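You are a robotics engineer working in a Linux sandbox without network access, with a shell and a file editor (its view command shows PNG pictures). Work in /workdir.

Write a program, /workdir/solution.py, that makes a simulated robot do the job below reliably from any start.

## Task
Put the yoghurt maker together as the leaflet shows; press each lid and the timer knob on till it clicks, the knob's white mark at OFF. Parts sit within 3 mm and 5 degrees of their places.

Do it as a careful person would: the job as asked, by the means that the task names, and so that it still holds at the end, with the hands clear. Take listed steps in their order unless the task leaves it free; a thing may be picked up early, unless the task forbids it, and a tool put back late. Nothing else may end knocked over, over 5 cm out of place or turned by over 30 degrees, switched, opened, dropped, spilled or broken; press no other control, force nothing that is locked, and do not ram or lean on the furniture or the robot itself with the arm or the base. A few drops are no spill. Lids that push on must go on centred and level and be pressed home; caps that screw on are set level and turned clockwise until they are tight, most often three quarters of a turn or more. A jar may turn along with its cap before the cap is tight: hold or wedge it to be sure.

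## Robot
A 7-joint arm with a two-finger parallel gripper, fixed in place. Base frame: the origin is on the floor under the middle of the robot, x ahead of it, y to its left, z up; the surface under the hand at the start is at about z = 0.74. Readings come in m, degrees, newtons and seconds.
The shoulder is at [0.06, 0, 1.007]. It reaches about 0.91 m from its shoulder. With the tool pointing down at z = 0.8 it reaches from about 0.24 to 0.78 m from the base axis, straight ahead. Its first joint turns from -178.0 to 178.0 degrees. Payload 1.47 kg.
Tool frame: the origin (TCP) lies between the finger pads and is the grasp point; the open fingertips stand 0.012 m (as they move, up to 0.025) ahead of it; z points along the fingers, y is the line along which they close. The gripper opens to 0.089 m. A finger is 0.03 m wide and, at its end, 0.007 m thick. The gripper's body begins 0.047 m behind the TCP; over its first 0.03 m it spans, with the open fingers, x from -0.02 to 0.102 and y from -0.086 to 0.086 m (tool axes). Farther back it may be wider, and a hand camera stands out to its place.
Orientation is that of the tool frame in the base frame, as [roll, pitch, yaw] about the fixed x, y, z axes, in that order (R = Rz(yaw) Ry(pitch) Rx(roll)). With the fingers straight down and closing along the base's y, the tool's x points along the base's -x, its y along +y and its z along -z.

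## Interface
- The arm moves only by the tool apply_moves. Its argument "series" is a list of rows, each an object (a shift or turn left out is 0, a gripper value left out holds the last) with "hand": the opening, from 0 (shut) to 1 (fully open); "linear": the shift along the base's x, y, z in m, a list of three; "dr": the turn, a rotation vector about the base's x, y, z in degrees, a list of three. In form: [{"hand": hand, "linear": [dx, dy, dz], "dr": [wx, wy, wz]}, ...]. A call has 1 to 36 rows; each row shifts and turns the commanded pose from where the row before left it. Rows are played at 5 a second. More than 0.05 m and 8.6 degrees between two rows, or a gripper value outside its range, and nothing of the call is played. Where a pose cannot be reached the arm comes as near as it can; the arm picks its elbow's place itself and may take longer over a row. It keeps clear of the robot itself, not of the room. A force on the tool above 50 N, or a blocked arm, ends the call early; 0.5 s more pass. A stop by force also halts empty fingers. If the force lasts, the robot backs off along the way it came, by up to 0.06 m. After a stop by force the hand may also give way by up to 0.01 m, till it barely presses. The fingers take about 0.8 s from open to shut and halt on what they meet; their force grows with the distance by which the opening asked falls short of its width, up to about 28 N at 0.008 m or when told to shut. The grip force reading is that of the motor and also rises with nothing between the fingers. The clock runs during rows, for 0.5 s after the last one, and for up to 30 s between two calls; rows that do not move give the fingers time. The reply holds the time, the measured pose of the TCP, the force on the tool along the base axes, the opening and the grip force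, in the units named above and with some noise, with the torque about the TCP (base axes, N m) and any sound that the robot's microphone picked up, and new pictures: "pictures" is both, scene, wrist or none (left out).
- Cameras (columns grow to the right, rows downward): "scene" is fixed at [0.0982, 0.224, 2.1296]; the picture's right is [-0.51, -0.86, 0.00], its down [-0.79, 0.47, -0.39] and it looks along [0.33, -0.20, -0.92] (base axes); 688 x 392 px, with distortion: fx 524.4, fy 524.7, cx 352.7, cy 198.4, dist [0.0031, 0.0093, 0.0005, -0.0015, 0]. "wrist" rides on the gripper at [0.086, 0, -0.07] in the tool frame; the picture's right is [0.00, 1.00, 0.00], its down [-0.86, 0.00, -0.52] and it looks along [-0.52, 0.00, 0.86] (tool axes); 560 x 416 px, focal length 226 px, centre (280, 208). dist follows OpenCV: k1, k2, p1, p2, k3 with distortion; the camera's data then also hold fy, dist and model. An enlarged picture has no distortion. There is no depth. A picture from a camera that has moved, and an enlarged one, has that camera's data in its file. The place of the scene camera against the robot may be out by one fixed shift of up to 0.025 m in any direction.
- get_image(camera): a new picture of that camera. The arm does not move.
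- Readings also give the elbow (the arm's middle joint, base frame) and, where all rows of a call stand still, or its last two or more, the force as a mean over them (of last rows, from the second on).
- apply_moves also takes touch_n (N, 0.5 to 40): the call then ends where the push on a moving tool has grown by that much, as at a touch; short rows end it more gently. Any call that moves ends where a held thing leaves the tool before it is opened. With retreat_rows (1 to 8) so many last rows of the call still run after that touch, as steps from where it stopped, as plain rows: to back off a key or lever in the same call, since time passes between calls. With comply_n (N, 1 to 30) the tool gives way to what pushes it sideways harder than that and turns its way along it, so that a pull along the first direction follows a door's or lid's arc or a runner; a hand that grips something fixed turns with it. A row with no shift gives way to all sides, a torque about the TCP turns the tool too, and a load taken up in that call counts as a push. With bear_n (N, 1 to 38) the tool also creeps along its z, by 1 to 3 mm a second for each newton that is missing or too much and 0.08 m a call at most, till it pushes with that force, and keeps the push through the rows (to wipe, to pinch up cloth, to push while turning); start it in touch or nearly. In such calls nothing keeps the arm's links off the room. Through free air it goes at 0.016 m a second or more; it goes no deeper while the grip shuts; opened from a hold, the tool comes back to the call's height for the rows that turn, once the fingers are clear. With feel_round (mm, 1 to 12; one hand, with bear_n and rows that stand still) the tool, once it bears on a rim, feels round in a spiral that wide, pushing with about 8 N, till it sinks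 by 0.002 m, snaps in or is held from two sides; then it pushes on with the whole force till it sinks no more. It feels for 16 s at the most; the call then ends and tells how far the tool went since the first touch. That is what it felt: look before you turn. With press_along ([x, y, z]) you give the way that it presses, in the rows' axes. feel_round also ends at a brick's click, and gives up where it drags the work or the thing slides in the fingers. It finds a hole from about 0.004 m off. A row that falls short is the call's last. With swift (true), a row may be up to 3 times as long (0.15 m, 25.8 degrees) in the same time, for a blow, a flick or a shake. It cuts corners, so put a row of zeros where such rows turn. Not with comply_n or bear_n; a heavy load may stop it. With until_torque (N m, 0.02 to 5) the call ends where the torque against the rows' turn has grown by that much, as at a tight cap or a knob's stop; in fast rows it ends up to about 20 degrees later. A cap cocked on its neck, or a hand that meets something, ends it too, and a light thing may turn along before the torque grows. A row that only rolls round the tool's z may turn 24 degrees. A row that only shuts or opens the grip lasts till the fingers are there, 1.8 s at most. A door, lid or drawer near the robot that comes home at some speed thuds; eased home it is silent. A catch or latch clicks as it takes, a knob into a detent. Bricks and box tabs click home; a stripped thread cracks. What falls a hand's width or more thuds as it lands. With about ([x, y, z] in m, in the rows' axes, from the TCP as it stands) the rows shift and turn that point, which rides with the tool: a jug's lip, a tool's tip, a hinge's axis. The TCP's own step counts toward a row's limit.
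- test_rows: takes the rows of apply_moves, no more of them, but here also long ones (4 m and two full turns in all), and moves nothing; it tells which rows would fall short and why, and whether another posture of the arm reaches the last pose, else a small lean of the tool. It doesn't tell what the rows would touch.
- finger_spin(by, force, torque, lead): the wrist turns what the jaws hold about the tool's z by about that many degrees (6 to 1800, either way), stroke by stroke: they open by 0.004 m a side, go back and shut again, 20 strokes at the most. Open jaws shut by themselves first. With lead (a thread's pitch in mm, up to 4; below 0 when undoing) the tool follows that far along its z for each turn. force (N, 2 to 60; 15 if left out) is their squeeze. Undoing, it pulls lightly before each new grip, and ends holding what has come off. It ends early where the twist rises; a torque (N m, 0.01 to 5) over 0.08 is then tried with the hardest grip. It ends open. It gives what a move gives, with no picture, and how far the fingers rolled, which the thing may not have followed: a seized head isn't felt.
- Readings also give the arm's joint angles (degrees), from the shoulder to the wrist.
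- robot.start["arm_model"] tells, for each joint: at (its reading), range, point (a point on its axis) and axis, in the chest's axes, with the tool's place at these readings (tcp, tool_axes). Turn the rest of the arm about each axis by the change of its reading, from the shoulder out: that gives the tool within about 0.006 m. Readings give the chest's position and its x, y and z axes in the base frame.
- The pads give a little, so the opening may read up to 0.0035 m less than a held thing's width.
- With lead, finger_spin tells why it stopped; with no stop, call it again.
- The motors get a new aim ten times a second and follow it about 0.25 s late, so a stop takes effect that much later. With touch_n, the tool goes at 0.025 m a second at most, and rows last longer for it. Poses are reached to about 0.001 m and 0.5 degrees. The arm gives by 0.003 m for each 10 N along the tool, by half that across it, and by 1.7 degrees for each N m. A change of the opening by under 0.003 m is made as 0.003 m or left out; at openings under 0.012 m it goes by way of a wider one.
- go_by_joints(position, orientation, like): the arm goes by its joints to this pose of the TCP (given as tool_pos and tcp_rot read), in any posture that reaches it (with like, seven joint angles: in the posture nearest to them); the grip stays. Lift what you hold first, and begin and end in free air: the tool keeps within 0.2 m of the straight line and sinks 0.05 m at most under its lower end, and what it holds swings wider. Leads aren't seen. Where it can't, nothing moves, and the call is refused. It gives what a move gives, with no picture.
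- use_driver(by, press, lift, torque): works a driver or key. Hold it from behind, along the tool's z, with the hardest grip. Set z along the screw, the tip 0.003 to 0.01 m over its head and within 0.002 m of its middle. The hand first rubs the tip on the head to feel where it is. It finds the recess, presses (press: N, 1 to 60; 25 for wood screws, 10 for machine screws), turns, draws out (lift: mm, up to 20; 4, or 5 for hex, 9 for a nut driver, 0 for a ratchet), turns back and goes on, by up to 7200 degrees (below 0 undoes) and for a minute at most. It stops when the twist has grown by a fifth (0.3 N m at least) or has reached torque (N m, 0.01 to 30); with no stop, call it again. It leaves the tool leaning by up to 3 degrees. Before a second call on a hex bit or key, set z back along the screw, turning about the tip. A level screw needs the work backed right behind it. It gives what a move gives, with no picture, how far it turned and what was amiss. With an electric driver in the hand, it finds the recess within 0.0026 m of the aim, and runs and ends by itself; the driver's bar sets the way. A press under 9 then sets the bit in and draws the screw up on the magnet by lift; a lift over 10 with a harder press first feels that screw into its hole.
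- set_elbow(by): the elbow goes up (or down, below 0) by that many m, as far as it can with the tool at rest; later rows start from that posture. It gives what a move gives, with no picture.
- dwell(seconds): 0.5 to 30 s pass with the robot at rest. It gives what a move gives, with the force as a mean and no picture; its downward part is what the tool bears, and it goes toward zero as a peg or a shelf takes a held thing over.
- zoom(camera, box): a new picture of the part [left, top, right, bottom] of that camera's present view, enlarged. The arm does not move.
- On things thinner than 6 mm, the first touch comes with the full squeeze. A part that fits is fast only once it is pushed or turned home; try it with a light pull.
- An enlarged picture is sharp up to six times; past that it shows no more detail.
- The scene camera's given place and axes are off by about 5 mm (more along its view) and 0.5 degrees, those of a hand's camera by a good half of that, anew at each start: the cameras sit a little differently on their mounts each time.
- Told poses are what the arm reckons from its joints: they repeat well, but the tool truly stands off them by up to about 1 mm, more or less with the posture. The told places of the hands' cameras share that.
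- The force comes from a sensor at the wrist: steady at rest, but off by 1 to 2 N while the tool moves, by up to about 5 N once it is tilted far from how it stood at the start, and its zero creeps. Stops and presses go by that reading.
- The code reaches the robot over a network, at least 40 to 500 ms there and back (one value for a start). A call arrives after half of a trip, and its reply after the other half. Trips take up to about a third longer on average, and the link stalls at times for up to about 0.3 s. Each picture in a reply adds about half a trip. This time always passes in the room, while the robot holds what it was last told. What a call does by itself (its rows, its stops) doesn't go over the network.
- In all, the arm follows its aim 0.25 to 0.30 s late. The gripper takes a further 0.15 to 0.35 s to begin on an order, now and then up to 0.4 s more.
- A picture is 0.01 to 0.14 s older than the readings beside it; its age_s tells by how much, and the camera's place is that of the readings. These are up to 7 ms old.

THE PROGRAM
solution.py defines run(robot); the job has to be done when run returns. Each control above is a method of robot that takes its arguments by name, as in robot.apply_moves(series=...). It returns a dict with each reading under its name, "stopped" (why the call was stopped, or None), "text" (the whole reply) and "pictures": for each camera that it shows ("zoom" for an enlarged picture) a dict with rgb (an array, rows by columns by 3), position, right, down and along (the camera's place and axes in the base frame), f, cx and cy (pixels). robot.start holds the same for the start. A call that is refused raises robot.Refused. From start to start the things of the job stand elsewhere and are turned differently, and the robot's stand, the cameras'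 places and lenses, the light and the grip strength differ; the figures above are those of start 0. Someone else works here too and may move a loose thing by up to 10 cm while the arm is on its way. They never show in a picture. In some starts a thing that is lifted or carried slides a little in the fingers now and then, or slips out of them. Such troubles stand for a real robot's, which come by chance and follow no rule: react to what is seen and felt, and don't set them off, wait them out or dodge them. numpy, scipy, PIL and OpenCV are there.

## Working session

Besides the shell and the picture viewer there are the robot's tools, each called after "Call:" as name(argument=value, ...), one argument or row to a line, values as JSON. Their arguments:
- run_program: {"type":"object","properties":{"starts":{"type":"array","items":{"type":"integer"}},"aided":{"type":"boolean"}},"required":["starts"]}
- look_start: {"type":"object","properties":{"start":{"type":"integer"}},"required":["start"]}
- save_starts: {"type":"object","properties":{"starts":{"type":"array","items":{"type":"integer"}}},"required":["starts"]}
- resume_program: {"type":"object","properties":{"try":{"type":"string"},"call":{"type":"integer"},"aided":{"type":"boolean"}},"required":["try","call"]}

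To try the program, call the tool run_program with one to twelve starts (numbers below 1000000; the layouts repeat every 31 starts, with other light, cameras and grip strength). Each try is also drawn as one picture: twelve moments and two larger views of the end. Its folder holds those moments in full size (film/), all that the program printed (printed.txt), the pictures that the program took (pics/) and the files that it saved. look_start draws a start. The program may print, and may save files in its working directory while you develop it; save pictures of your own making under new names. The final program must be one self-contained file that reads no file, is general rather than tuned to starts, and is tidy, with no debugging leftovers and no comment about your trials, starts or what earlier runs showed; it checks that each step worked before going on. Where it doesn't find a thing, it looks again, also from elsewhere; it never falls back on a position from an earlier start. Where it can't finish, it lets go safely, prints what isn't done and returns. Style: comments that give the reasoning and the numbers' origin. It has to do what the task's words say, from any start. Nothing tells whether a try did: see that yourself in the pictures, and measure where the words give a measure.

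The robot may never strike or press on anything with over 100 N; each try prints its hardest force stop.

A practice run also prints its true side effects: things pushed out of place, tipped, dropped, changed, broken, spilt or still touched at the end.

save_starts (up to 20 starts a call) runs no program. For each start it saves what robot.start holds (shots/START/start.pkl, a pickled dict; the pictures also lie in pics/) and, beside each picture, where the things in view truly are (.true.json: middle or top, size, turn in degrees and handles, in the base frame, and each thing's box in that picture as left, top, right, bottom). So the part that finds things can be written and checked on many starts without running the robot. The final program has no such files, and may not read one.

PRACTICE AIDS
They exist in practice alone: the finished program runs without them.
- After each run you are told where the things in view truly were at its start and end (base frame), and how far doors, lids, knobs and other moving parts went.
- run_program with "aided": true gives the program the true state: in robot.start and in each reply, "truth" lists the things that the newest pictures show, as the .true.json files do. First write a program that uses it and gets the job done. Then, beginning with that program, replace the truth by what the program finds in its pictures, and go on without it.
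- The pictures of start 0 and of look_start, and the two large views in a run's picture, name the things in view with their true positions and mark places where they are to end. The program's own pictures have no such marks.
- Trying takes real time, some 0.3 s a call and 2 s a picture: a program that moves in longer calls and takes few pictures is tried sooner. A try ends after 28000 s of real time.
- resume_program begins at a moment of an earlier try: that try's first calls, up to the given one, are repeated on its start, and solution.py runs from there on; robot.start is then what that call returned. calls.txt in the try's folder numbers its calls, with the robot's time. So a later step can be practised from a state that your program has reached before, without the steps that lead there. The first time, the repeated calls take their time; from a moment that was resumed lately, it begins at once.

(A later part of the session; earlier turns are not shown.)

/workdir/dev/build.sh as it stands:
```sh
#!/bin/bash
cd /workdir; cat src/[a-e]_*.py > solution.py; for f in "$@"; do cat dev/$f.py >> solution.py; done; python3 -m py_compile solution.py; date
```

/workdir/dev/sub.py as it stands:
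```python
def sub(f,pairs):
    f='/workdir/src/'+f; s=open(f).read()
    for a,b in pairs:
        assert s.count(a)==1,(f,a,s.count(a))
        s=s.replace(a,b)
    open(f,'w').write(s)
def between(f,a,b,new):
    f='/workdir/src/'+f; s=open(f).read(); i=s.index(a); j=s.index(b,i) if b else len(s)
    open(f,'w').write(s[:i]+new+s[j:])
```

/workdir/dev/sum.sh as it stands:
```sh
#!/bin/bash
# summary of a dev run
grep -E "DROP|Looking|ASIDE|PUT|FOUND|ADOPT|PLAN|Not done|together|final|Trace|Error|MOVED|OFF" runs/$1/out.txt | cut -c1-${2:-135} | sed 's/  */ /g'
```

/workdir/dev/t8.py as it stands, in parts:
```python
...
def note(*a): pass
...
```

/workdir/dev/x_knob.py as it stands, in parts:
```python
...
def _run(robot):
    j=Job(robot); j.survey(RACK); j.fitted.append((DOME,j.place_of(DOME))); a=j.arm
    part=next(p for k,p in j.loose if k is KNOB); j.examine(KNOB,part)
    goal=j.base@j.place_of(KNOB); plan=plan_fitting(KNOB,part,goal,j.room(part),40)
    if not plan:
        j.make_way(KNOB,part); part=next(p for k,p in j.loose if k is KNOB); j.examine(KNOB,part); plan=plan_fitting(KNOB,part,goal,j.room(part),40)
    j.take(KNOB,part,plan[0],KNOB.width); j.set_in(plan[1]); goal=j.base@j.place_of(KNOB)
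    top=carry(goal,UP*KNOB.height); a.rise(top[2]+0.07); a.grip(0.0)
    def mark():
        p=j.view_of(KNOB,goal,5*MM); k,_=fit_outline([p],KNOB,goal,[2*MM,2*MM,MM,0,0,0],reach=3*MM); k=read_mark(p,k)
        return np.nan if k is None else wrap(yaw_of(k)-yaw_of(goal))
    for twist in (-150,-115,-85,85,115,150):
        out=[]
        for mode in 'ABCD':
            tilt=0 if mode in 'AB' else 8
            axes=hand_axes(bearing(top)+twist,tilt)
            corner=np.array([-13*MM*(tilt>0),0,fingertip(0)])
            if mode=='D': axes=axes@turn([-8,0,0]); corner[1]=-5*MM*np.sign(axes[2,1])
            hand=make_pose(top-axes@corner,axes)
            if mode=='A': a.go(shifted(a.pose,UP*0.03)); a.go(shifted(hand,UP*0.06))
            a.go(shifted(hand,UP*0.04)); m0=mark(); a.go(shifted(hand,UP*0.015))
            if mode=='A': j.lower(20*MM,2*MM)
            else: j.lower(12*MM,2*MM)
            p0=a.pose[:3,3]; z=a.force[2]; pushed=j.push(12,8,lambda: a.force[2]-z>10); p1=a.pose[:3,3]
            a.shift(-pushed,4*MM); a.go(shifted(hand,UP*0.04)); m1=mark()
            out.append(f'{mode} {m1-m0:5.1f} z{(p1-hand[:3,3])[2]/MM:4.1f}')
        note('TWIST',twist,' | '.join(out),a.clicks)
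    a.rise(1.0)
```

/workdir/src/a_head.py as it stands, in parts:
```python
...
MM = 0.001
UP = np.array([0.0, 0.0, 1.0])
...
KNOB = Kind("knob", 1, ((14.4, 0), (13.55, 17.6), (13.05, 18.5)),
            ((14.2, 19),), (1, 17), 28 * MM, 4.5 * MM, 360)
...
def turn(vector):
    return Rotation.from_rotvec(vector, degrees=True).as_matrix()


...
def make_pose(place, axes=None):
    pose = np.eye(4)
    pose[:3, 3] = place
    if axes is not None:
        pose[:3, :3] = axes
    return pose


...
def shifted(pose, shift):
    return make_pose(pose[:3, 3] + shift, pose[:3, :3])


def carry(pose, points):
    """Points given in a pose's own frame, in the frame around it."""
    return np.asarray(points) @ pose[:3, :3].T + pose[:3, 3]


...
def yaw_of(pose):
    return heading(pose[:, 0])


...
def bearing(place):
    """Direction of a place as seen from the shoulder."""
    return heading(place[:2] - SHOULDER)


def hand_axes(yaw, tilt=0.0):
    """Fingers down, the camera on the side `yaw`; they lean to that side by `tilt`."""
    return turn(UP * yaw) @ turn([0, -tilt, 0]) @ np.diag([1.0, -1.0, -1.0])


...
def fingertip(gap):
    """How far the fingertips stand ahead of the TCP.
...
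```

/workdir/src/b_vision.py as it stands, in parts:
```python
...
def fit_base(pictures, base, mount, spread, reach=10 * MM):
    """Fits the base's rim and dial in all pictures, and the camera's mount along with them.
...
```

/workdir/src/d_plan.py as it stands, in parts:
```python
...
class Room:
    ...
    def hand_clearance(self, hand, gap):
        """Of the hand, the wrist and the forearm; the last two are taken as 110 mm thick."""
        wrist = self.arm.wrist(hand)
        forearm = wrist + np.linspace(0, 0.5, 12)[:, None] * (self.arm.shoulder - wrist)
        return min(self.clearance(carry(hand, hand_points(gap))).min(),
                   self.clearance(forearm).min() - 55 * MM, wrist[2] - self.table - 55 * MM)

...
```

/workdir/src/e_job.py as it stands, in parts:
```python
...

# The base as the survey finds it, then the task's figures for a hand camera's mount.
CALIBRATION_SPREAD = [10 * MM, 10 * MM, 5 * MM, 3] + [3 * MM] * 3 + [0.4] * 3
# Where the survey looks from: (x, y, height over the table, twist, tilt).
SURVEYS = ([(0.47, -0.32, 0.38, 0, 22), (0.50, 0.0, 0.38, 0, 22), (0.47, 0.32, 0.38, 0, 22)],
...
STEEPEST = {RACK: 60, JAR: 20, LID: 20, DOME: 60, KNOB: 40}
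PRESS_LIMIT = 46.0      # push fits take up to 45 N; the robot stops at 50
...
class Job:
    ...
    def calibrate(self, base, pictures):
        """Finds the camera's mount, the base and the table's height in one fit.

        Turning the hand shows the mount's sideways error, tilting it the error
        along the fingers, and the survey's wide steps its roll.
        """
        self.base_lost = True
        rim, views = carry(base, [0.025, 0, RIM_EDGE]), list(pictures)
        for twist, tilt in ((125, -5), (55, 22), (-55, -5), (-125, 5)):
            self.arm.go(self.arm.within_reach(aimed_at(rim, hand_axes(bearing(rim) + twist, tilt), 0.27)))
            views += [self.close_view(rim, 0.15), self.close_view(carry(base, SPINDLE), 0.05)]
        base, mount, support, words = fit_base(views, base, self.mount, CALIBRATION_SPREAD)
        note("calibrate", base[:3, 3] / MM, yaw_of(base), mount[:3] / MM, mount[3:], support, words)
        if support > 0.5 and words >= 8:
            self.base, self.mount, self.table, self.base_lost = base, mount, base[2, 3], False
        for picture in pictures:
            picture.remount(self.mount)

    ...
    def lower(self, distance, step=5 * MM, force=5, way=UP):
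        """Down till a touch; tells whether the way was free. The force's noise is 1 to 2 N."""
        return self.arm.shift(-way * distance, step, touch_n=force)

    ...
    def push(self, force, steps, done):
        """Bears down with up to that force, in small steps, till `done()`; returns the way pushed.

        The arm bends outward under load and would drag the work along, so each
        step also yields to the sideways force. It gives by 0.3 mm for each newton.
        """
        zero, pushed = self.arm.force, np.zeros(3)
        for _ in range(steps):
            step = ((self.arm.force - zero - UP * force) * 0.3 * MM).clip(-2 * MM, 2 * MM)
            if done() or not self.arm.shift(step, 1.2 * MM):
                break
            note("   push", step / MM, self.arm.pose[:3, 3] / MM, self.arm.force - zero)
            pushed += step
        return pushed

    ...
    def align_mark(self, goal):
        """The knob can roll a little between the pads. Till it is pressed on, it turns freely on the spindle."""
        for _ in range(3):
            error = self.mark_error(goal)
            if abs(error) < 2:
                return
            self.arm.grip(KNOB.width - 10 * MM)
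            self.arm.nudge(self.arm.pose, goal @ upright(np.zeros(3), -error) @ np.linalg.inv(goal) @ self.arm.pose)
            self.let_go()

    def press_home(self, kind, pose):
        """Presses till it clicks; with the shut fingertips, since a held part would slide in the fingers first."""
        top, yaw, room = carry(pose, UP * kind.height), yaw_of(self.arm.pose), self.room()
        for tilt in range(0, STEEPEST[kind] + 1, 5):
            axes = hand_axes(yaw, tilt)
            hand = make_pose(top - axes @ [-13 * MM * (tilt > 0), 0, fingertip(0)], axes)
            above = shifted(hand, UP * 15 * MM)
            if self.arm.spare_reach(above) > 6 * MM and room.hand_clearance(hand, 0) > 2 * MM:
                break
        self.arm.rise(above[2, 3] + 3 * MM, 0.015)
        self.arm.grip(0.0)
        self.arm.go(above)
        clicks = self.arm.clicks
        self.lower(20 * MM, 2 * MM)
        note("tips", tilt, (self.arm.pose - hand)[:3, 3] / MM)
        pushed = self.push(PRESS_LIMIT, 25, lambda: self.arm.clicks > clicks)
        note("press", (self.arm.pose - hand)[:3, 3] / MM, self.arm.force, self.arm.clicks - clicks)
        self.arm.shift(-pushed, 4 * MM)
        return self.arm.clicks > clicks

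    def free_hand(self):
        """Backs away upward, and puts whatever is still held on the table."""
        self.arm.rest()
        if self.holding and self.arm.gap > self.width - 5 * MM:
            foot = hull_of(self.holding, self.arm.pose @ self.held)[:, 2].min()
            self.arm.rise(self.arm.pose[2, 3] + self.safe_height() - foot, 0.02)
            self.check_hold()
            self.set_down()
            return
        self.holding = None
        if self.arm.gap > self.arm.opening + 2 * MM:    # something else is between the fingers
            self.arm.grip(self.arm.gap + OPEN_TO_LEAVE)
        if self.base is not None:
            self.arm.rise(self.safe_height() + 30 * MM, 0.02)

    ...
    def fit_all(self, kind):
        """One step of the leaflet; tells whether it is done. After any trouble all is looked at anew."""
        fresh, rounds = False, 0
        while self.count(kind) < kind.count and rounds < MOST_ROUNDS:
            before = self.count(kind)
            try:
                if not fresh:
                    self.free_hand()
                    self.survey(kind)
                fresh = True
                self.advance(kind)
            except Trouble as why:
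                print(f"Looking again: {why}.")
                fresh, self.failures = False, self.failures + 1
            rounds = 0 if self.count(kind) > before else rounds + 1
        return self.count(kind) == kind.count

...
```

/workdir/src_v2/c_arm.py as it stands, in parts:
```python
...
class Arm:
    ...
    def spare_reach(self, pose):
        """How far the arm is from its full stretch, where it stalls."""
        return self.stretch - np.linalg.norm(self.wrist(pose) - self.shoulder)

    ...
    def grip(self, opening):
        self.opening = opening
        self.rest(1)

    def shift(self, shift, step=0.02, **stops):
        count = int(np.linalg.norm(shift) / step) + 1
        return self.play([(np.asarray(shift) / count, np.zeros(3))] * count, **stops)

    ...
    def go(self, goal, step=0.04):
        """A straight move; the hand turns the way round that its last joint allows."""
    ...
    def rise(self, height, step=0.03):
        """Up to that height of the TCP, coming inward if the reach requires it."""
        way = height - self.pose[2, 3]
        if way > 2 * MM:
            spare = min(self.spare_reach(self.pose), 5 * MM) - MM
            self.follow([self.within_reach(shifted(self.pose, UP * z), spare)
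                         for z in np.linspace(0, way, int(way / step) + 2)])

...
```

Call:
run_program(
  starts=[15,10,13],
  aided=true,
)

```text
start 15: the program ran to its end; ended at 409 s after 327 calls; force stops 0; side effects: none; picture: runs/018_start15/film.png
truly, at the start (base frame, m): yoghurt maker base middle [0.603, 0.12, 0.773], turned -90.0 degrees; green jar rack middle [0.69, -0.12, 0.78], turned -75.0 degrees; glass yoghurt jar middle [0.289, -0.178, 0.775], turned -122.0 degrees; glass yoghurt jar middle [0.476, -0.049, 0.775], turned 173.0 degrees; glass yoghurt jar middle [0.504, -0.162, 0.775], turned -17.0 degrees; glass yoghurt jar middle [0.39, -0.279, 0.775], turned 159.0 degrees; glass yoghurt jar middle [0.652, -0.333, 0.775], turned -141.0 degrees; clear dome cover middle [0.696, 0.363, 0.789], turned -93.0 degrees; yellow jar lid middle [0.367, 0.366, 0.747], turned 110.0 degrees; yellow jar lid middle [0.529, 0.295, 0.747], turned -111.0 degrees; yellow jar lid middle [0.492, 0.442, 0.747], turned 130.0 degrees; yellow jar lid middle [0.507, 0.54, 0.747], turned 121.0 degrees; yellow jar lid middle [0.635, 0.551, 0.747], turned -174.0 degrees; black timer knob middle [0.346, 0.111, 0.749], turned 73.0 degrees
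truly, at the end (base frame, m): yoghurt maker base middle [0.603, 0.12, 0.773], turned -90.0 degrees; green jar rack middle [0.69, -0.12, 0.78], turned -75.0 degrees; glass yoghurt jar middle [0.289, -0.178, 0.775], turned -122.0 degrees; glass yoghurt jar middle [0.476, -0.049, 0.775], turned 173.0 degrees; glass yoghurt jar middle [0.504, -0.162, 0.775], turned -17.0 degrees; glass yoghurt jar middle [0.39, -0.279, 0.775], turned 159.0 degrees; glass yoghurt jar middle [0.652, -0.333, 0.775], turned -141.0 degrees; clear dome cover middle [0.696, 0.363, 0.789], turned -93.0 degrees; yellow jar lid middle [0.367, 0.366, 0.747], turned 110.0 degrees; yellow jar lid middle [0.529, 0.295, 0.747], turned -111.0 degrees; yellow jar lid middle [0.492, 0.442, 0.747], turned 130.0 degrees; yellow jar lid middle [0.507, 0.54, 0.747], turned 121.0 degrees; yellow jar lid middle [0.635, 0.551, 0.747], turned -174.0 degrees; black timer knob middle [0.495, 0.12, 0.787], turned -90.0 degrees

start 10: the program ran to its end; ended at 428 s after 332 calls; force stops 0; side effects: none; picture: runs/018_start10/film.png
truly, at the start (base frame, m): yoghurt maker base middle [0.603, 0.07, 0.773], turned -90.0 degrees; green jar rack middle [0.688, -0.19, 0.78], turned -77.0 degrees; glass yoghurt jar middle [0.456, -0.107, 0.775], turned -6.0 degrees; glass yoghurt jar middle [0.352, -0.088, 0.775], turned -143.0 degrees; glass yoghurt jar middle [0.494, -0.205, 0.775], turned 24.0 degrees; glass yoghurt jar middle [0.448, -0.392, 0.775], turned 45.0 degrees; glass yoghurt jar middle [0.78, -0.373, 0.775], turned 32.0 degrees; clear dome cover middle [0.678, 0.319, 0.789], turned -88.0 degrees; yellow jar lid middle [0.411, 0.245, 0.747], turned 20.0 degrees; yellow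 jar lid middle [0.276, 0.256, 0.747], turned 36.0 degrees; yellow jar lid middle [0.419, 0.45, 0.747], turned 119.0 degrees; yellow jar lid middle [0.524, 0.488, 0.747], turned -112.0 degrees; yellow jar lid middle [0.635, 0.502, 0.747], turned -73.0 degrees; black timer knob middle [0.412, 0.026, 0.749], turned 126.0 degrees
truly, at the end (base frame, m): yoghurt maker base middle [0.603, 0.07, 0.773], turned -90.0 degrees; green jar rack middle [0.688, -0.19, 0.78], turned -77.0 degrees; glass yoghurt jar middle [0.456, -0.107, 0.775], turned -6.0 degrees; glass yoghurt jar middle [0.352, -0.088, 0.775], turned -143.0 degrees; glass yoghurt jar middle [0.494, -0.205, 0.775], turned 24.0 degrees; glass yoghurt jar middle [0.448, -0.392, 0.775], turned 45.0 degrees; glass yoghurt jar middle [0.78, -0.373, 0.775], turned 32.0 degrees; clear dome cover middle [0.678, 0.319, 0.789], turned -88.0 degrees; yellow jar lid middle [0.411, 0.245, 0.747], turned 20.0 degrees; yellow jar lid middle [0.276, 0.256, 0.747], turned 36.0 degrees; yellow jar lid middle [0.419, 0.45, 0.747], turned 119.0 degrees; yellow jar lid middle [0.524, 0.488, 0.747], turned -112.0 degrees; yellow jar lid middle [0.635, 0.502, 0.747], turned -73.0 degrees; black timer knob middle [0.495, 0.07, 0.787], turned -88.0 degrees

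start 13: the program ran to its end; ended at 384 s after 361 calls; force stops 0; side effects: none; picture: runs/018_start13/film.png
truly, at the start (base frame, m): yoghurt maker base middle [0.672, -0.042, 0.773], turned -91.0 degrees; green jar rack middle [0.758, -0.32, 0.78], turned -4.0 degrees; glass yoghurt jar middle [0.474, -0.092, 0.775], turned -53.0 degrees; glass yoghurt jar middle [0.564, -0.429, 0.775], turned -180.0 degrees; glass yoghurt jar middle [0.711, -0.499, 0.775], turned 161.0 degrees; glass yoghurt jar middle [0.379, -0.252, 0.775], turned 69.0 degrees; glass yoghurt jar middle [0.584, -0.343, 0.775], turned -150.0 degrees; clear dome cover middle [0.724, 0.222, 0.789], turned -89.0 degrees; yellow jar lid middle [0.478, 0.144, 0.747], turned -95.0 degrees; yellow jar lid middle [0.559, 0.234, 0.747], turned -101.0 degrees; yellow jar lid middle [0.331, 0.203, 0.747], turned 1.0 degrees; yellow jar lid middle [0.47, 0.377, 0.747], turned 179.0 degrees; yellow jar lid middle [0.691, 0.444, 0.747], turned 177.0 degrees; black timer knob middle [0.56, -0.19, 0.749], turned -131.0 degrees
truly, at the end (base frame, m): yoghurt maker base middle [0.672, -0.042, 0.773], turned -91.0 degrees; green jar rack middle [0.758, -0.32, 0.78], turned -4.0 degrees; glass yoghurt jar middle [0.474, -0.092, 0.775], turned -53.0 degrees; glass yoghurt jar middle [0.564, -0.429, 0.775], turned -180.0 degrees; glass yoghurt jar middle [0.711, -0.499, 0.775], turned 161.0 degrees; glass yoghurt jar middle [0.379, -0.252, 0.775], turned 69.0 degrees; glass yoghurt jar middle [0.584, -0.343, 0.775], turned -150.0 degrees; clear dome cover middle [0.724, 0.222, 0.789], turned -89.0 degrees; yellow jar lid middle [0.478, 0.144, 0.747], turned -95.0 degrees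; yellow jar lid middle [0.559, 0.234, 0.747], turned -101.0 degrees; yellow jar lid middle [0.331, 0.203, 0.747], turned 1.0 degrees; yellow jar lid middle [0.47, 0.377, 0.747], turned 179.0 degrees; yellow jar lid middle [0.691, 0.444, 0.747], turned 177.0 degrees; black timer knob middle [0.564, -0.04, 0.787], turned -88.0 degrees; leaflet middle [0.979, -0.03, 0.873], turned -90.0 degrees
```

```bash
cd /workdir && for s in 15 10 13; do echo == $s; grep -E "TWIST" runs/018_start$s/out.txt; done
```

```text
== 15
[91] TWIST -150 A  -0.6 z 0.3 | B   0.2 z 0.4 | C   nan z 0.4 | D   nan z 0.0 0
[138] TWIST -115 A  -0.1 z 0.5 | B   0.1 z 0.3 | C   nan z 0.6 | D   nan z 0.1 0
[184] TWIST -85 A  -0.0 z 0.1 | B   0.3 z 0.3 | C   nan z 0.4 | D   nan z 0.1 0
[229] TWIST 85 A   1.4 z 0.4 | B  -0.5 z 0.4 | C  -0.4 z 0.8 | D  -0.8 z 0.1 0
[276] TWIST 115 A  -0.8 z 0.5 | B   0.2 z 0.3 | C   nan z 0.7 | D   nan z-0.1 0
[326] TWIST 150 A  -0.1 z 0.4 | B  -0.2 z 0.4 | C   nan z 0.5 | D   nan z 0.1 0
== 10
[92] TWIST -150 A  -0.6 z 0.2 | B   0.2 z 0.5 | C   nan z 0.3 | D   nan z 0.1 0
[138] TWIST -115 A  -0.0 z 0.3 | B   0.0 z 0.4 | C   nan z 0.3 | D   nan z 0.1 0
[184] TWIST -85 A   1.5 z 0.2 | B   0.1 z 0.3 | C   nan z 0.6 | D   nan z 0.2 0
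[232] TWIST 85 A  -0.1 z 0.2 | B  -0.2 z 0.4 | C  -0.3 z 0.3 | D   0.0 z 0.0 0
[282] TWIST 115 A   0.2 z 0.2 | B  -0.4 z 0.2 | C   0.4 z 0.2 | D   nan z-0.3 0
[331] TWIST 150 A   0.1 z 0.2 | B   0.3 z 0.1 | C   nan z 0.3 | D   nan z-0.1 0
== 13
[97] TWIST -150 A   0.1 z-0.6 | B   0.7 z-0.8 | C   nan z-0.7 | D   nan z-0.9 0
[150] TWIST -115 A  -2.9 z-0.4 | B   0.1 z-0.8 | C   nan z-0.7 | D   nan z-0.5 0
[201] TWIST -85 A   1.1 z-0.7 | B  -7.7 z-0.7 | C   nan z-0.7 | D   nan z-0.7 0
[251] TWIST 85 A  11.0 z-0.9 | B  -1.3 z-0.9 | C   nan z-0.7 | D   nan z-1.0 0
[307] TWIST 115 A  -0.1 z-0.9 | B  -1.2 z-1.0 | C   nan z-0.7 | D   nan z-1.0 0
[360] TWIST 150 A  -0.6 z-0.8 | B   0.1 z-0.9 | C   nan z-0.7 | D   nan z-0.9 0
```

```bash
cd /workdir && python3 - <<'E'
s=open('dev/x_knob.py').read()
i=s.index("    for twist in (")
s=s[:i]+'''    for twist in (-150,-115,-85,85,115,150):
        out=[]; flat=hand_axes(bearing(top)+twist); look=make_pose(top-flat@[0,0,fingertip(0)]+UP*0.05,flat)
        a.go(shifted(a.pose,UP*0.02)); a.go(look); m0=mark()
        for mode in 'BCDDE':
            axes=hand_axes(bearing(top)+twist,0 if mode=='B' else 8)
            corner=np.array([-14*MM*(mode!='B'),0,fingertip(0)])
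            if mode in 'DE': axes=axes@turn([-8,0,0]); corner[1]=-(4 if mode=='D' else 7)*MM*np.sign(axes[2,1])
            hand=make_pose(top-axes@corner,axes)
            a.go(shifted(hand,UP*0.015)); j.lower(12*MM,2*MM)
            z=a.force[2]; pushed=j.push(12,8,lambda: a.force[2]-z>10)
            a.shift(-pushed+UP*0.01,4*MM); a.go(look); m1=mark()
            out.append(f'{mode} {m1-m0:5.1f}'); m0=m1
        note('TWIST',twist,' | '.join(out),a.clicks)
    a.rise(1.0)
'''
open('dev/x_knob.py','w').write(s)
E
dev/build.sh debug x_knob
```

```text
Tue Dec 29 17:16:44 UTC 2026
```

Call:
run_program(
  starts=[13,44],
  aided=true,
)

```text
start 13: the program ran to its end; ended at 456 s after 392 calls; force stops 0; side effects: none; picture: runs/019_start13/film.png
truly, at the start (base frame, m): yoghurt maker base middle [0.672, -0.042, 0.773], turned -91.0 degrees; green jar rack middle [0.758, -0.32, 0.78], turned -4.0 degrees; glass yoghurt jar middle [0.474, -0.092, 0.775], turned -53.0 degrees; glass yoghurt jar middle [0.564, -0.429, 0.775], turned -180.0 degrees; glass yoghurt jar middle [0.711, -0.499, 0.775], turned 161.0 degrees; glass yoghurt jar middle [0.379, -0.252, 0.775], turned 69.0 degrees; glass yoghurt jar middle [0.584, -0.343, 0.775], turned -150.0 degrees; clear dome cover middle [0.724, 0.222, 0.789], turned -89.0 degrees; yellow jar lid middle [0.478, 0.144, 0.747], turned -95.0 degrees; yellow jar lid middle [0.559, 0.234, 0.747], turned -101.0 degrees; yellow jar lid middle [0.331, 0.203, 0.747], turned 1.0 degrees; yellow jar lid middle [0.47, 0.377, 0.747], turned 179.0 degrees; yellow jar lid middle [0.691, 0.444, 0.747], turned 177.0 degrees; black timer knob middle [0.56, -0.19, 0.749], turned -131.0 degrees
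truly, at the end (base frame, m): yoghurt maker base middle [0.672, -0.042, 0.773], turned -91.0 degrees; green jar rack middle [0.758, -0.32, 0.78], turned -4.0 degrees; glass yoghurt jar middle [0.474, -0.092, 0.775], turned -53.0 degrees; glass yoghurt jar middle [0.564, -0.429, 0.775], turned -180.0 degrees; glass yoghurt jar middle [0.711, -0.499, 0.775], turned 161.0 degrees; glass yoghurt jar middle [0.379, -0.252, 0.775], turned 69.0 degrees; glass yoghurt jar middle [0.584, -0.343, 0.775], turned -150.0 degrees; clear dome cover middle [0.724, 0.222, 0.789], turned -89.0 degrees; yellow jar lid middle [0.478, 0.144, 0.747], turned -95.0 degrees; yellow jar lid middle [0.559, 0.234, 0.747], turned -101.0 degrees; yellow jar lid middle [0.331, 0.203, 0.747], turned 1.0 degrees; yellow jar lid middle [0.47, 0.377, 0.747], turned 179.0 degrees; yellow jar lid middle [0.691, 0.444, 0.747], turned 177.0 degrees; black timer knob middle [0.564, -0.04, 0.787], turned -83.0 degrees; leaflet middle [0.979, -0.03, 0.873], turned -90.0 degrees

start 44: the program ran to its end; ended at 459 s after 375 calls; force stops 0; side effects: none; picture: runs/019_start44/film.png
truly, at the start (base frame, m): yoghurt maker base middle [0.672, -0.042, 0.773], turned -91.0 degrees; green jar rack middle [0.758, -0.32, 0.78], turned -4.0 degrees; glass yoghurt jar middle [0.474, -0.092, 0.775], turned -53.0 degrees; glass yoghurt jar middle [0.564, -0.43, 0.775], turned -180.0 degrees; glass yoghurt jar middle [0.711, -0.499, 0.775], turned 161.0 degrees; glass yoghurt jar middle [0.379, -0.252, 0.775], turned 69.0 degrees; glass yoghurt jar middle [0.584, -0.344, 0.775], turned -150.0 degrees; clear dome cover middle [0.724, 0.221, 0.789], turned -89.0 degrees; yellow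 jar lid middle [0.478, 0.144, 0.747], turned -95.0 degrees; yellow jar lid middle [0.559, 0.234, 0.747], turned -101.0 degrees; yellow jar lid middle [0.331, 0.203, 0.747], turned 1.0 degrees; yellow jar lid middle [0.47, 0.377, 0.747], turned 179.0 degrees; yellow jar lid middle [0.691, 0.444, 0.747], turned 177.0 degrees; black timer knob middle [0.56, -0.19, 0.749], turned -131.0 degrees
truly, at the end (base frame, m): yoghurt maker base middle [0.672, -0.042, 0.773], turned -91.0 degrees; green jar rack middle [0.758, -0.32, 0.78], turned -4.0 degrees; glass yoghurt jar middle [0.474, -0.092, 0.775], turned -53.0 degrees; glass yoghurt jar middle [0.564, -0.43, 0.775], turned -180.0 degrees; glass yoghurt jar middle [0.711, -0.499, 0.775], turned 161.0 degrees; glass yoghurt jar middle [0.379, -0.252, 0.775], turned 69.0 degrees; glass yoghurt jar middle [0.584, -0.344, 0.775], turned -150.0 degrees; clear dome cover middle [0.724, 0.221, 0.789], turned -89.0 degrees; yellow jar lid middle [0.478, 0.144, 0.747], turned -95.0 degrees; yellow jar lid middle [0.559, 0.234, 0.747], turned -101.0 degrees; yellow jar lid middle [0.331, 0.203, 0.747], turned 1.0 degrees; yellow jar lid middle [0.47, 0.377, 0.747], turned 179.0 degrees; yellow jar lid middle [0.691, 0.444, 0.747], turned 177.0 degrees; black timer knob middle [0.564, -0.04, 0.787], turned -90.0 degrees; leaflet middle [0.979, -0.03, 0.873], turned -90.0 degrees
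```

```bash
cd /workdir && for s in 13 44; do echo == $s; grep -E "TWIST" runs/019_start$s/out.txt; done
```

```text
== 13
[102] TWIST -150 B   0.5 | C  -0.1 | D   0.2 | D  -0.1 | E   1.7 0
[161] TWIST -115 B   0.8 | C   0.2 | D   0.3 | D  -0.2 | E   0.6 0
[218] TWIST -85 B   0.3 | C   0.2 | D   0.8 | D  -0.2 | E   0.7 0
[273] TWIST 85 B   1.6 | C  -0.2 | D   0.2 | D  -0.1 | E  -0.2 0
[331] TWIST 115 B   0.4 | C  -0.0 | D  -0.2 | D  -0.3 | E   0.2 0
[391] TWIST 150 B  -0.7 | C   0.3 | D  -0.2 | D   0.2 | E   0.2 0
== 44
[98] TWIST -150 B  -0.1 | C   0.3 | D   0.1 | D  -0.2 | E   0.8 0
[153] TWIST -115 B  -0.3 | C  -0.3 | D  -0.1 | D  -0.0 | E   0.1 0
[209] TWIST -85 B   1.9 | C   0.2 | D  -0.0 | D  -0.1 | E   0.0 0
[265] TWIST 85 B   0.2 | C  -0.5 | D  -0.3 | D  -0.1 | E  -0.2 0
[319] TWIST 115 B   0.9 | C  -0.7 | D  -0.2 | D  -0.3 | E   0.2 0
[374] TWIST 150 B  -1.1 | C   0.1 | D  -0.1 | D  -0.2 | E   0.4 0
```

```bash
cd /workdir && python3 - <<'E'
exec(open('/workdir/dev/sub.py').read())
between('e_job.py','    def press_home(self, kind, pose):','    def free_hand(self):','''    def press_home(self, kind, pose):
        """Presses till it clicks; with the shut fingertips, since a held part would slide in the fingers first.

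        Flat fingertips would turn the loose knob as the arm bends, so they lean
        both ways and meet its middle with one corner, 14 and 4 mm off their own.
        """
        top, yaw, room = carry(pose, UP * kind.height), yaw_of(self.arm.pose), self.room()
        lean = 8 * (kind is KNOB)

        def pressing(tilt, roll):
            axes = hand_axes(yaw, tilt) @ turn([roll, 0, 0])
            corner = np.append(-np.sign(axes[2, :2].round(6)) * [14 * MM, 4 * MM], fingertip(0))
            return make_pose(top - axes @ corner, axes)

        for tilt in range(lean, STEEPEST[kind] + 1, 4):
            hand = max(pressing(tilt, lean), pressing(tilt, -lean), key=lambda hand: room.hand_clearance(hand, 0))
            above = shifted(hand, UP * 15 * MM)
            if self.arm.spare_reach(above) > 6 * MM and room.hand_clearance(hand, 0) > 2 * MM:
                break
        self.arm.rise(above[2, 3] + 3 * MM, 0.015)
        self.arm.grip(0.0)
        self.arm.go(above)
        clicks = self.arm.clicks
        self.lower(12 * MM, 2 * MM)
        note("tips", tilt, (self.arm.pose - hand)[:3, 3] / MM, room.hand_clearance(hand, 0) / MM)
        pushed = self.push(PRESS_LIMIT, 26, lambda: self.arm.clicks > clicks)
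        note("press", (self.arm.pose - hand)[:3, 3] / MM, self.arm.force, self.arm.clicks - clicks)
        self.arm.shift(-pushed, 4 * MM)
        return self.arm.clicks > clicks

''')
sub('e_job.py',[
("            if abs(error) < 2:\n","            if abs(error) < 1.5:\n"),
('''# The base as the survey finds it, then the task's figures for a hand camera's mount.
CALIBRATION_SPREAD = [10 * MM, 10 * MM, 5 * MM, 3] + [3 * MM] * 3 + [0.4] * 3
''',''),
('''        along the fingers, and the survey's wide steps its roll.
        """
''','''        along the fingers, and the survey's wide steps its roll. Later on the
        parts hide much of the rim, so then only the base's place is fitted.
        """
        # How far off the survey may be; then the table's height, and the task's figures for the mount.
        first = self.base is None
        spread = [10 * MM, 10 * MM, 5 * MM * first, 3] + [3 * MM * first] * 3 + [0.4 * first] * 3
'''),
("fit_base(views, base, self.mount, CALIBRATION_SPREAD)","fit_base(views, base, self.mount, spread)"),
("        if support > 0.5 and words >= 8:\n","        if support > 0.3 and words >= 12:     # of some 40 in these pictures\n"),
('''            note("   push", step / MM, self.arm.pose[:3, 3] / MM, self.arm.force - zero)
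''',''),
])
E
sed -i 's/^SEED=.*/SEED=1; MODES=["here","way","near","flip","flip"]; PDROP={"rack":.5,"jar":.25,"lid":.3,"dome":.3,"knob":.9}/' dev/x_fall.py; dev/build.sh debug x_fall
```

```text
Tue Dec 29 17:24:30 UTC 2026
```

Call:
run_program(
  starts=[33,35,36,38,39,41,44,45],
  aided=true,
)

```text
start 33: the simulator could not run this start; take another

start 35: the program ran to its end; ended at 1537 s after 1008 calls; force stops 0; side effects: none; picture: runs/020_start35/film.png
truly, at the start (base frame, m): yoghurt maker base middle [0.603, 0.07, 0.773], turned -90.0 degrees; green jar rack middle [0.673, -0.204, 0.78], turned -84.0 degrees; glass yoghurt jar middle [0.403, 0.188, 0.775], turned 112.0 degrees; glass yoghurt jar middle [0.577, -0.41, 0.775], turned -95.0 degrees; glass yoghurt jar middle [0.439, -0.322, 0.775], turned -165.0 degrees; glass yoghurt jar middle [0.762, -0.45, 0.775], turned -85.0 degrees; glass yoghurt jar middle [0.387, -0.102, 0.775], turned -113.0 degrees; clear dome cover middle [0.705, 0.311, 0.789], turned -94.0 degrees; yellow jar lid middle [0.366, 0.285, 0.747], turned 16.0 degrees; yellow jar lid middle [0.458, 0.31, 0.747], turned -115.0 degrees; yellow jar lid middle [0.42, 0.427, 0.747], turned -105.0 degrees; yellow jar lid middle [0.563, 0.483, 0.747], turned 88.0 degrees; yellow jar lid middle [0.55, 0.604, 0.747], turned -171.0 degrees; black timer knob middle [0.402, 0.069, 0.749], turned -53.0 degrees
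truly, at the end (base frame, m): yoghurt maker base middle [0.603, 0.07, 0.773], turned -90.0 degrees; green jar rack middle [0.63, 0.07, 0.814], turned -90.0 degrees; glass yoghurt jar middle [0.682, 0.108, 0.809], turned 131.0 degrees; glass yoghurt jar middle [0.612, 0.01, 0.809], turned 3.0 degrees; glass yoghurt jar middle [0.567, 0.069, 0.809], turned 154.0 degrees; glass yoghurt jar middle [0.611, 0.13, 0.809], turned -111.0 degrees; glass yoghurt jar middle [0.68, 0.034, 0.809], turned -137.0 degrees; clear dome cover middle [0.774, 0.387, 0.789], turned 56.0 degrees; yellow jar lid middle [0.68, 0.034, 0.84], turned -26.0 degrees; yellow jar lid middle [0.682, 0.108, 0.84], turned 165.0 degrees; yellow jar lid middle [0.612, 0.01, 0.84], turned -171.0 degrees; yellow jar lid middle [0.611, 0.13, 0.84], turned 58.0 degrees; yellow jar lid middle [0.567, 0.069, 0.84], turned 169.0 degrees; black timer knob middle [0.402, 0.069, 0.749], turned -53.0 degrees; leaflet middle [0.929, 0.07, 0.873], turned -90.0 degrees

start 36: the simulator could not run this start; take another

start 38: the simulator could not run this start; take another

start 39: the simulator could not run this start; take another

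start 41: the program ran to its end; ended at 1232 s after 669 calls; force stops 0; side effects: none; picture: runs/020_start41/film.png
truly, at the start (base frame, m): yoghurt maker base middle [0.603, 0.07, 0.773], turned -90.0 degrees; green jar rack middle [0.688, -0.19, 0.78], turned -77.0 degrees; glass yoghurt jar middle [0.456, -0.107, 0.775], turned -6.0 degrees; glass yoghurt jar middle [0.352, -0.088, 0.775], turned -143.0 degrees; glass yoghurt jar middle [0.494, -0.205, 0.775], turned 24.0 degrees; glass yoghurt jar middle [0.448, -0.392, 0.775], turned 45.0 degrees; glass yoghurt jar middle [0.78, -0.373, 0.775], turned 32.0 degrees; clear dome cover middle [0.678, 0.319, 0.789], turned -88.0 degrees; yellow jar lid middle [0.411, 0.245, 0.747], turned 20.0 degrees; yellow jar lid middle [0.276, 0.256, 0.747], turned 36.0 degrees; yellow jar lid middle [0.419, 0.45, 0.747], turned 119.0 degrees; yellow jar lid middle [0.524, 0.488, 0.747], turned -112.0 degrees; yellow jar lid middle [0.635, 0.502, 0.747], turned -73.0 degrees; black timer knob middle [0.412, 0.026, 0.749], turned 126.0 degrees
truly, at the end (base frame, m): yoghurt maker base middle [0.603, 0.07, 0.773], turned -90.0 degrees; green jar rack middle [0.629, 0.069, 0.814], turned -18.0 degrees; glass yoghurt jar middle [0.681, 0.106, 0.809], turned 59.0 degrees; glass yoghurt jar middle [0.68, 0.032, 0.809], turned -163.0 degrees; glass yoghurt jar middle [0.609, 0.01, 0.809], turned 111.0 degrees; glass yoghurt jar middle [0.61, 0.13, 0.809], turned 29.0 degrees; glass yoghurt jar middle [0.565, 0.069, 0.809], turned -7.0 degrees; clear dome cover middle [0.63, 0.069, 0.847], turned -112.0 degrees; yellow jar lid middle [0.681, 0.106, 0.84], turned -76.0 degrees; yellow jar lid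 middle [0.68, 0.032, 0.84], turned -14.0 degrees; yellow jar lid middle [0.609, 0.01, 0.84], turned 31.0 degrees; yellow jar lid middle [0.61, 0.13, 0.84], turned -140.0 degrees; yellow jar lid middle [0.565, 0.069, 0.84], turned -112.0 degrees; black timer knob middle [0.495, 0.07, 0.786], turned -89.0 degrees

start 44: the simulator could not run this start; take another

start 45: the simulator could not run this start; take another
```

```bash
cd /workdir; for s in 33 35 36 38 39 41 44 45; do echo "== $s"; dev/sum.sh 020_start$s 110 | grep -E "DROP|Looking|Not done|together|ADOPT|Error" | sed 's/Looking again: /   /; /injected/d' | uniq -c | sed 's/^ *1 //' | head -30; done
```

```text
== 33
[72] === DROP jar flip [ 0.61 -0.23 0.92]
      8    go_by_joints was refused: it found no way there; nothing moved.
== 35
   the part slipped out of the fingers.
[131] === DROP jar near [ 0.59 -0.03 0.93]
      4    go_by_joints was refused: it found no way there; nothing moved.
[524] === DROP dome near [0.65 0.12 0.98]
     19    the dome is not where it was seen.
Not done: 1 x dome not in place; 1 x knob not in place.
== 36
[90] === DROP jar near [0.68 0.05 0.93]
   the jar met something on its way down.
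   the jar is not where it was seen.
[305] === DROP lid way [0.54 0.1 0.9 ]
[708] === DROP knob way [0.46 0.05 0.94]
      7    go_by_joints was refused: it found no way there; nothing moved.
== 38
[35] === DROP rack way [ 0.64 -0.06 0.94]
   the jar is not where it was seen.
[132] === DROP jar flip [ 0.61 -0.23 0.92]
      8    go_by_joints was refused: it found no way there; nothing moved.
== 39
[35] === DROP rack near [ 0.63 -0.1 0.94]
      7    no rack was found.
   the jar is not where it was seen.
[254] === DROP jar near [ 0.63 -0.11 0.93]
   the part slipped out of the fingers.
      7    go_by_joints was refused: it found no way there; nothing moved.
== 41
[178] === DROP jar here [ 0.59 -0.23 0.93]
[298] === DROP lid here [0.41 0.24 0.9 ]
[359] === DROP lid way [0.54 0.17 0.9 ]
[506] === DROP dome here [0.68 0.32 0.98]
   the part slipped out of the fingers.
The yoghurt maker is put together.
== 44
[69] === DROP jar way [ 0.65 -0.13 0.93]
   the jar is not where it was seen.
   the part slipped out of the fingers.
      7    go_by_joints was refused: it found no way there; nothing moved.
== 45
[35] === DROP rack near [0.67 0. 0.94]
[116] === DROP jar way [ 0.59 -0.1 0.93]
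[190] === DROP jar flip [ 0.44 -0.27 0.92]
   the part slipped out of the fingers.
[290] === DROP jar near [0.65 0.06 0.93]
      2    the jar is not where it was seen.
   go_by_joints was refused: it found no way there; nothing moved.
   the jar is not where it was seen.
[522] === DROP lid near [ 0.72 -0.01 0.9 ]
[544] ADOPTED
[783] === DROP knob here [ 0.36 -0.08 0.94]
      7    go_by_joints was refused: it found no way there; nothing moved.
```

```bash
cd /workdir
for s in 33 35 38 44; do echo "== $s"; ls -la --time-style=full-iso runs/020_start$s | awk '{print $7,$9}' | tr '\n' ' ' | cut -c1-400; echo; grep -B6 -m1 "go_by_joints was refused" runs/020_start$s/out.txt | cut -c1-150; tail -5 runs/020_start$s/log.txt | cut -c1-260; done; tail -5 runs/020_start33/calls.txt | cut -c1-400
```

```text
== 33
  17:24:43.089044215 . 17:24:57.829044920 .. 01:11:22.754382775 .link 17:30:23.917060509 keep.pkl 17:30:23.897060508 log.txt 17:30:24.717060547 out.txt 17:30:23.880763197 pics 17:24:42.734929821 printed.txt 17:30:23.893060508 rec.pkl 17:24:42.421836544 solution.py 

[160] ASIDE jar [ 0.67 -0.4   0.77] 90.0 tilt 28.0 twist -133.69 0.05
[166] held [-0.  0.  0.] 52.8
[168] hold jar 1.8 [-0.   0.2 -0. ] 0.88 52.8
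[168] MOVED IN HAND [ 1.57 -0.33  1.06]
[168]   truth [ 0.65  0.46 -0.55] 90 90
[168] PUT jar [ 0.53 -0.36] 0.0 61.8 0.03
Looking again: go_by_joints was refused: it found no way there; nothing moved.
195 apply {'n': 2, 'd': [0.0, 0.0, 0.0], 'h': 44.0} t=326.4 p=[0.4618, -0.2909, 1.3351] F=[0.5, -1.1, -0.2] gap=0.0524 q=[-34, 9, -18, 51, 28, 104, 129] mean force: [0.48, -1.07, -0.38]
196 zoom
197 apply {'n': 5, 'd': [-99.8, 72.2, 60.0], 'h': 44.0} t=329.6 p=[0.3621, -0.2199, 1.3944] F=[0.6, -0.9, -0.5] gap=0.0524 q=[-33, -5, -18, 53, 26, 115, 132] 
199 apply {'n': 2, 'd': [0.0, 0.0, 0.0], 'h': 44.0} t=331.1 p=[0.3617, -0.2188, 1.3953] F=[0.5, -0.9, -0.3] gap=0.0524 q=[-33, -5, -18, 53, 26, 115, 132] mean force: [0.43, -1.05, -0.25]
200 zoom
== 35
  17:54:14.725128910 . 17:24:57.829044920 .. 17:53:34.690360402 cal.pkl 00:00:00.000000000 calls.txt 17:54:05.997128493 film 00:00:00.000000000 film.png 17:53:16.437126124 keep.pkl 17:53:34.686267646 log.txt 17:53:34.686267646 out.txt 17:53:23.336511763 pics 17:24:42.857044204 printed.txt 17:53:34.686267646 rec.pkl 17:24:42.537361287 solution.py 

[229] ASIDE jar [ 0.44 -0.2   0.77] 90.0 tilt 28.0 twist 55.56 0.05
[235] held [0. 0. 0.] 52.8
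[237] hold jar 1.83 [ 0.   -0.04  0.  ] 0.81 52.8
[237] MOVED IN HAND [-1.33  0.27 -1.26]
[237]   truth [ 0.78 -0.02 -0.33] 90 90
[237] PUT jar [ 0.61 -0.23] 0.0 62.04 -0.03
Looking again: go_by_joints was refused: it found no way there; nothing moved.
1004 zoom
1005 apply {'n': 2, 'd': [0.0, 0.0, 0.0], 'h': 88.8} t=1533.7 p=[0.7082, 0.2857, 1.0242] F=[0.1, -0.4, -1.0] gap=0.0888 q=[0, 48, 34, 50, 2, 75, -7] mean force: [0.11, -0.33, -1.07]
1006 apply {'n': 2, 'd': [0.0, 0.0, 0.0], 'h': 88.8} t=1534.8 p=[0.7082, 0.2857, 1.0241] F=[0.2, -0.2, -1.1] gap=0.0888 q=[0, 48, 34, 50, 2, 75, -7] mean force: [0.12, -0.32, -1.08]
1007 apply {'n': 2, 'd': [0.0, 0.0, 0.0], 'h': 88.8} t=1535.8 p=[0.7082, 0.2857, 1.0241] F=[0.1, -0.3, -1.2] gap=0.0888 q=[0, 48, 34, 50, 2, 75, -7] mean force: [0.08, -0.32, -1.1]
1008 apply {'n': 1, 'd': [0.0, 0.0, 15.9], 'h': 88.8} t=1536.7 p=[0.7096, 0.2844, 1.0395] F=[0.0, -0.5, -0.6] gap=0.0888 q=[1, 49, 33, 45, 2, 79, -6] 
== 38
  17:24:55.797044823 . 17:24:57.829044920 .. 01:11:35.522383385 .link 17:31:55.073064867 keep.pkl 17:31:55.017064864 log.txt 17:31:55.949064909 out.txt 17:31:54.984757692 pics 17:24:55.511267539 printed.txt 17:31:55.017064864 rec.pkl 17:24:55.198463093 solution.py 

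[211] FOUND jar [ 575.85 -309.76  767.92] lean 90.0 err [ 0.15 -0.24 -0.92] true tilt 90
[211] ASIDE jar [ 0.61 -0.29  0.77] 90.0 tilt 33.93 twist -104.7 0.05
[217] held [-0.  0.  0.] 52.7
[219] hold jar 0.86 [-0.    0.31 -0.  ] 0.92 52.7
[219]   truth [ 1.39 -0.43  0.99] 90 90
[219] PUT jar [ 0.57 -0.3 ] 0.0 62.0 0.0
Looking again: go_by_joints was refused: it found no way there; nothing moved.
246 apply {'n': 2, 'd': [0.0, 0.0, 0.0], 'h': 44.0} t=433.6 p=[0.5448, -0.2953, 1.3341] F=[0.9, -0.3, -0.7] gap=0.0527 q=[-7, 18, -53, 49, 43, 95, 99] mean force: [0.9, -0.24, -0.77]
247 zoom
248 apply {'n': 4, 'd': [-83.6, 50.9, 60.0], 'h': 44.0} t=436.3 p=[0.4616, -0.2444, 1.394] F=[0.9, -0.6, -0.9] gap=0.0527 q=[5, 3, -54, 52, 28, 100, 105] 
250 apply {'n': 2, 'd': [0.0, 0.0, 0.0], 'h': 44.0} t=437.9 p=[0.4611, -0.2447, 1.3937] F=[1.0, -0.1, -0.6] gap=0.0527 q=[5, 3, -54, 52, 28, 101, 105] mean force: [0.91, -0.3, -0.69]
251 zoom
== 44
  17:24:42.781044200 . 17:24:57.829044920 .. 01:11:22.458382761 .link 17:31:25.037063431 keep.pkl 17:31:24.985063428 log.txt 17:31:26.293063491 out.txt 17:31:24.940106022 pics 17:24:42.423611937 printed.txt 17:31:24.981063428 rec.pkl 17:24:42.101044168 solution.py 

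[217] locate jar [ 0.67  0.31 -0.  ] 0.82
[217] ASIDE jar [ 0.51 -0.29  0.77] 90.0 tilt 28.0 twist -89.14 0.05
[221] held [ 0. -0. -0.] 54.0
[223] hold jar 0.24 [-0.  -0.3 -0. ] 0.94 54.0
[223]   truth [-1.19 -0.39  0.92] 90 90
[223] PUT jar [ 0.57 -0.3 ] 0.0 62.0 0.0
Looking again: go_by_joints was refused: it found no way there; nothing moved.
246 apply {'n': 2, 'd': [0.0, 0.0, 0.0], 'h': 44.0} t=399.4 p=[0.4228, -0.2769, 1.2743] F=[0.8, 0.0, -0.4] gap=0.054 q=[-47, 14, -10, 51, 34, 121, 86] mean force: [0.74, 0.03, -0.37]
247 zoom
248 apply {'n': 4, 'd': [-75.8, 57.9, 60.0], 'h': 44.0} t=402.0 p=[0.3474, -0.2189, 1.3344] F=[0.7, -0.4, -0.3] gap=0.054 q=[-49, 3, -12, 52, 36, 131, 88] 
250 apply {'n': 2, 'd': [0.0, 0.0, 0.0], 'h': 44.0} t=403.2 p=[0.3476, -0.2189, 1.3345] F=[0.8, -0.5, -0.5] gap=0.054 q=[-49, 3, -12, 52, 36, 131, 88] mean force: [0.76, -0.45, -0.34]
251 zoomtail: cannot open 'runs/020_start33/calls.txt' for reading: No such file or directory
```

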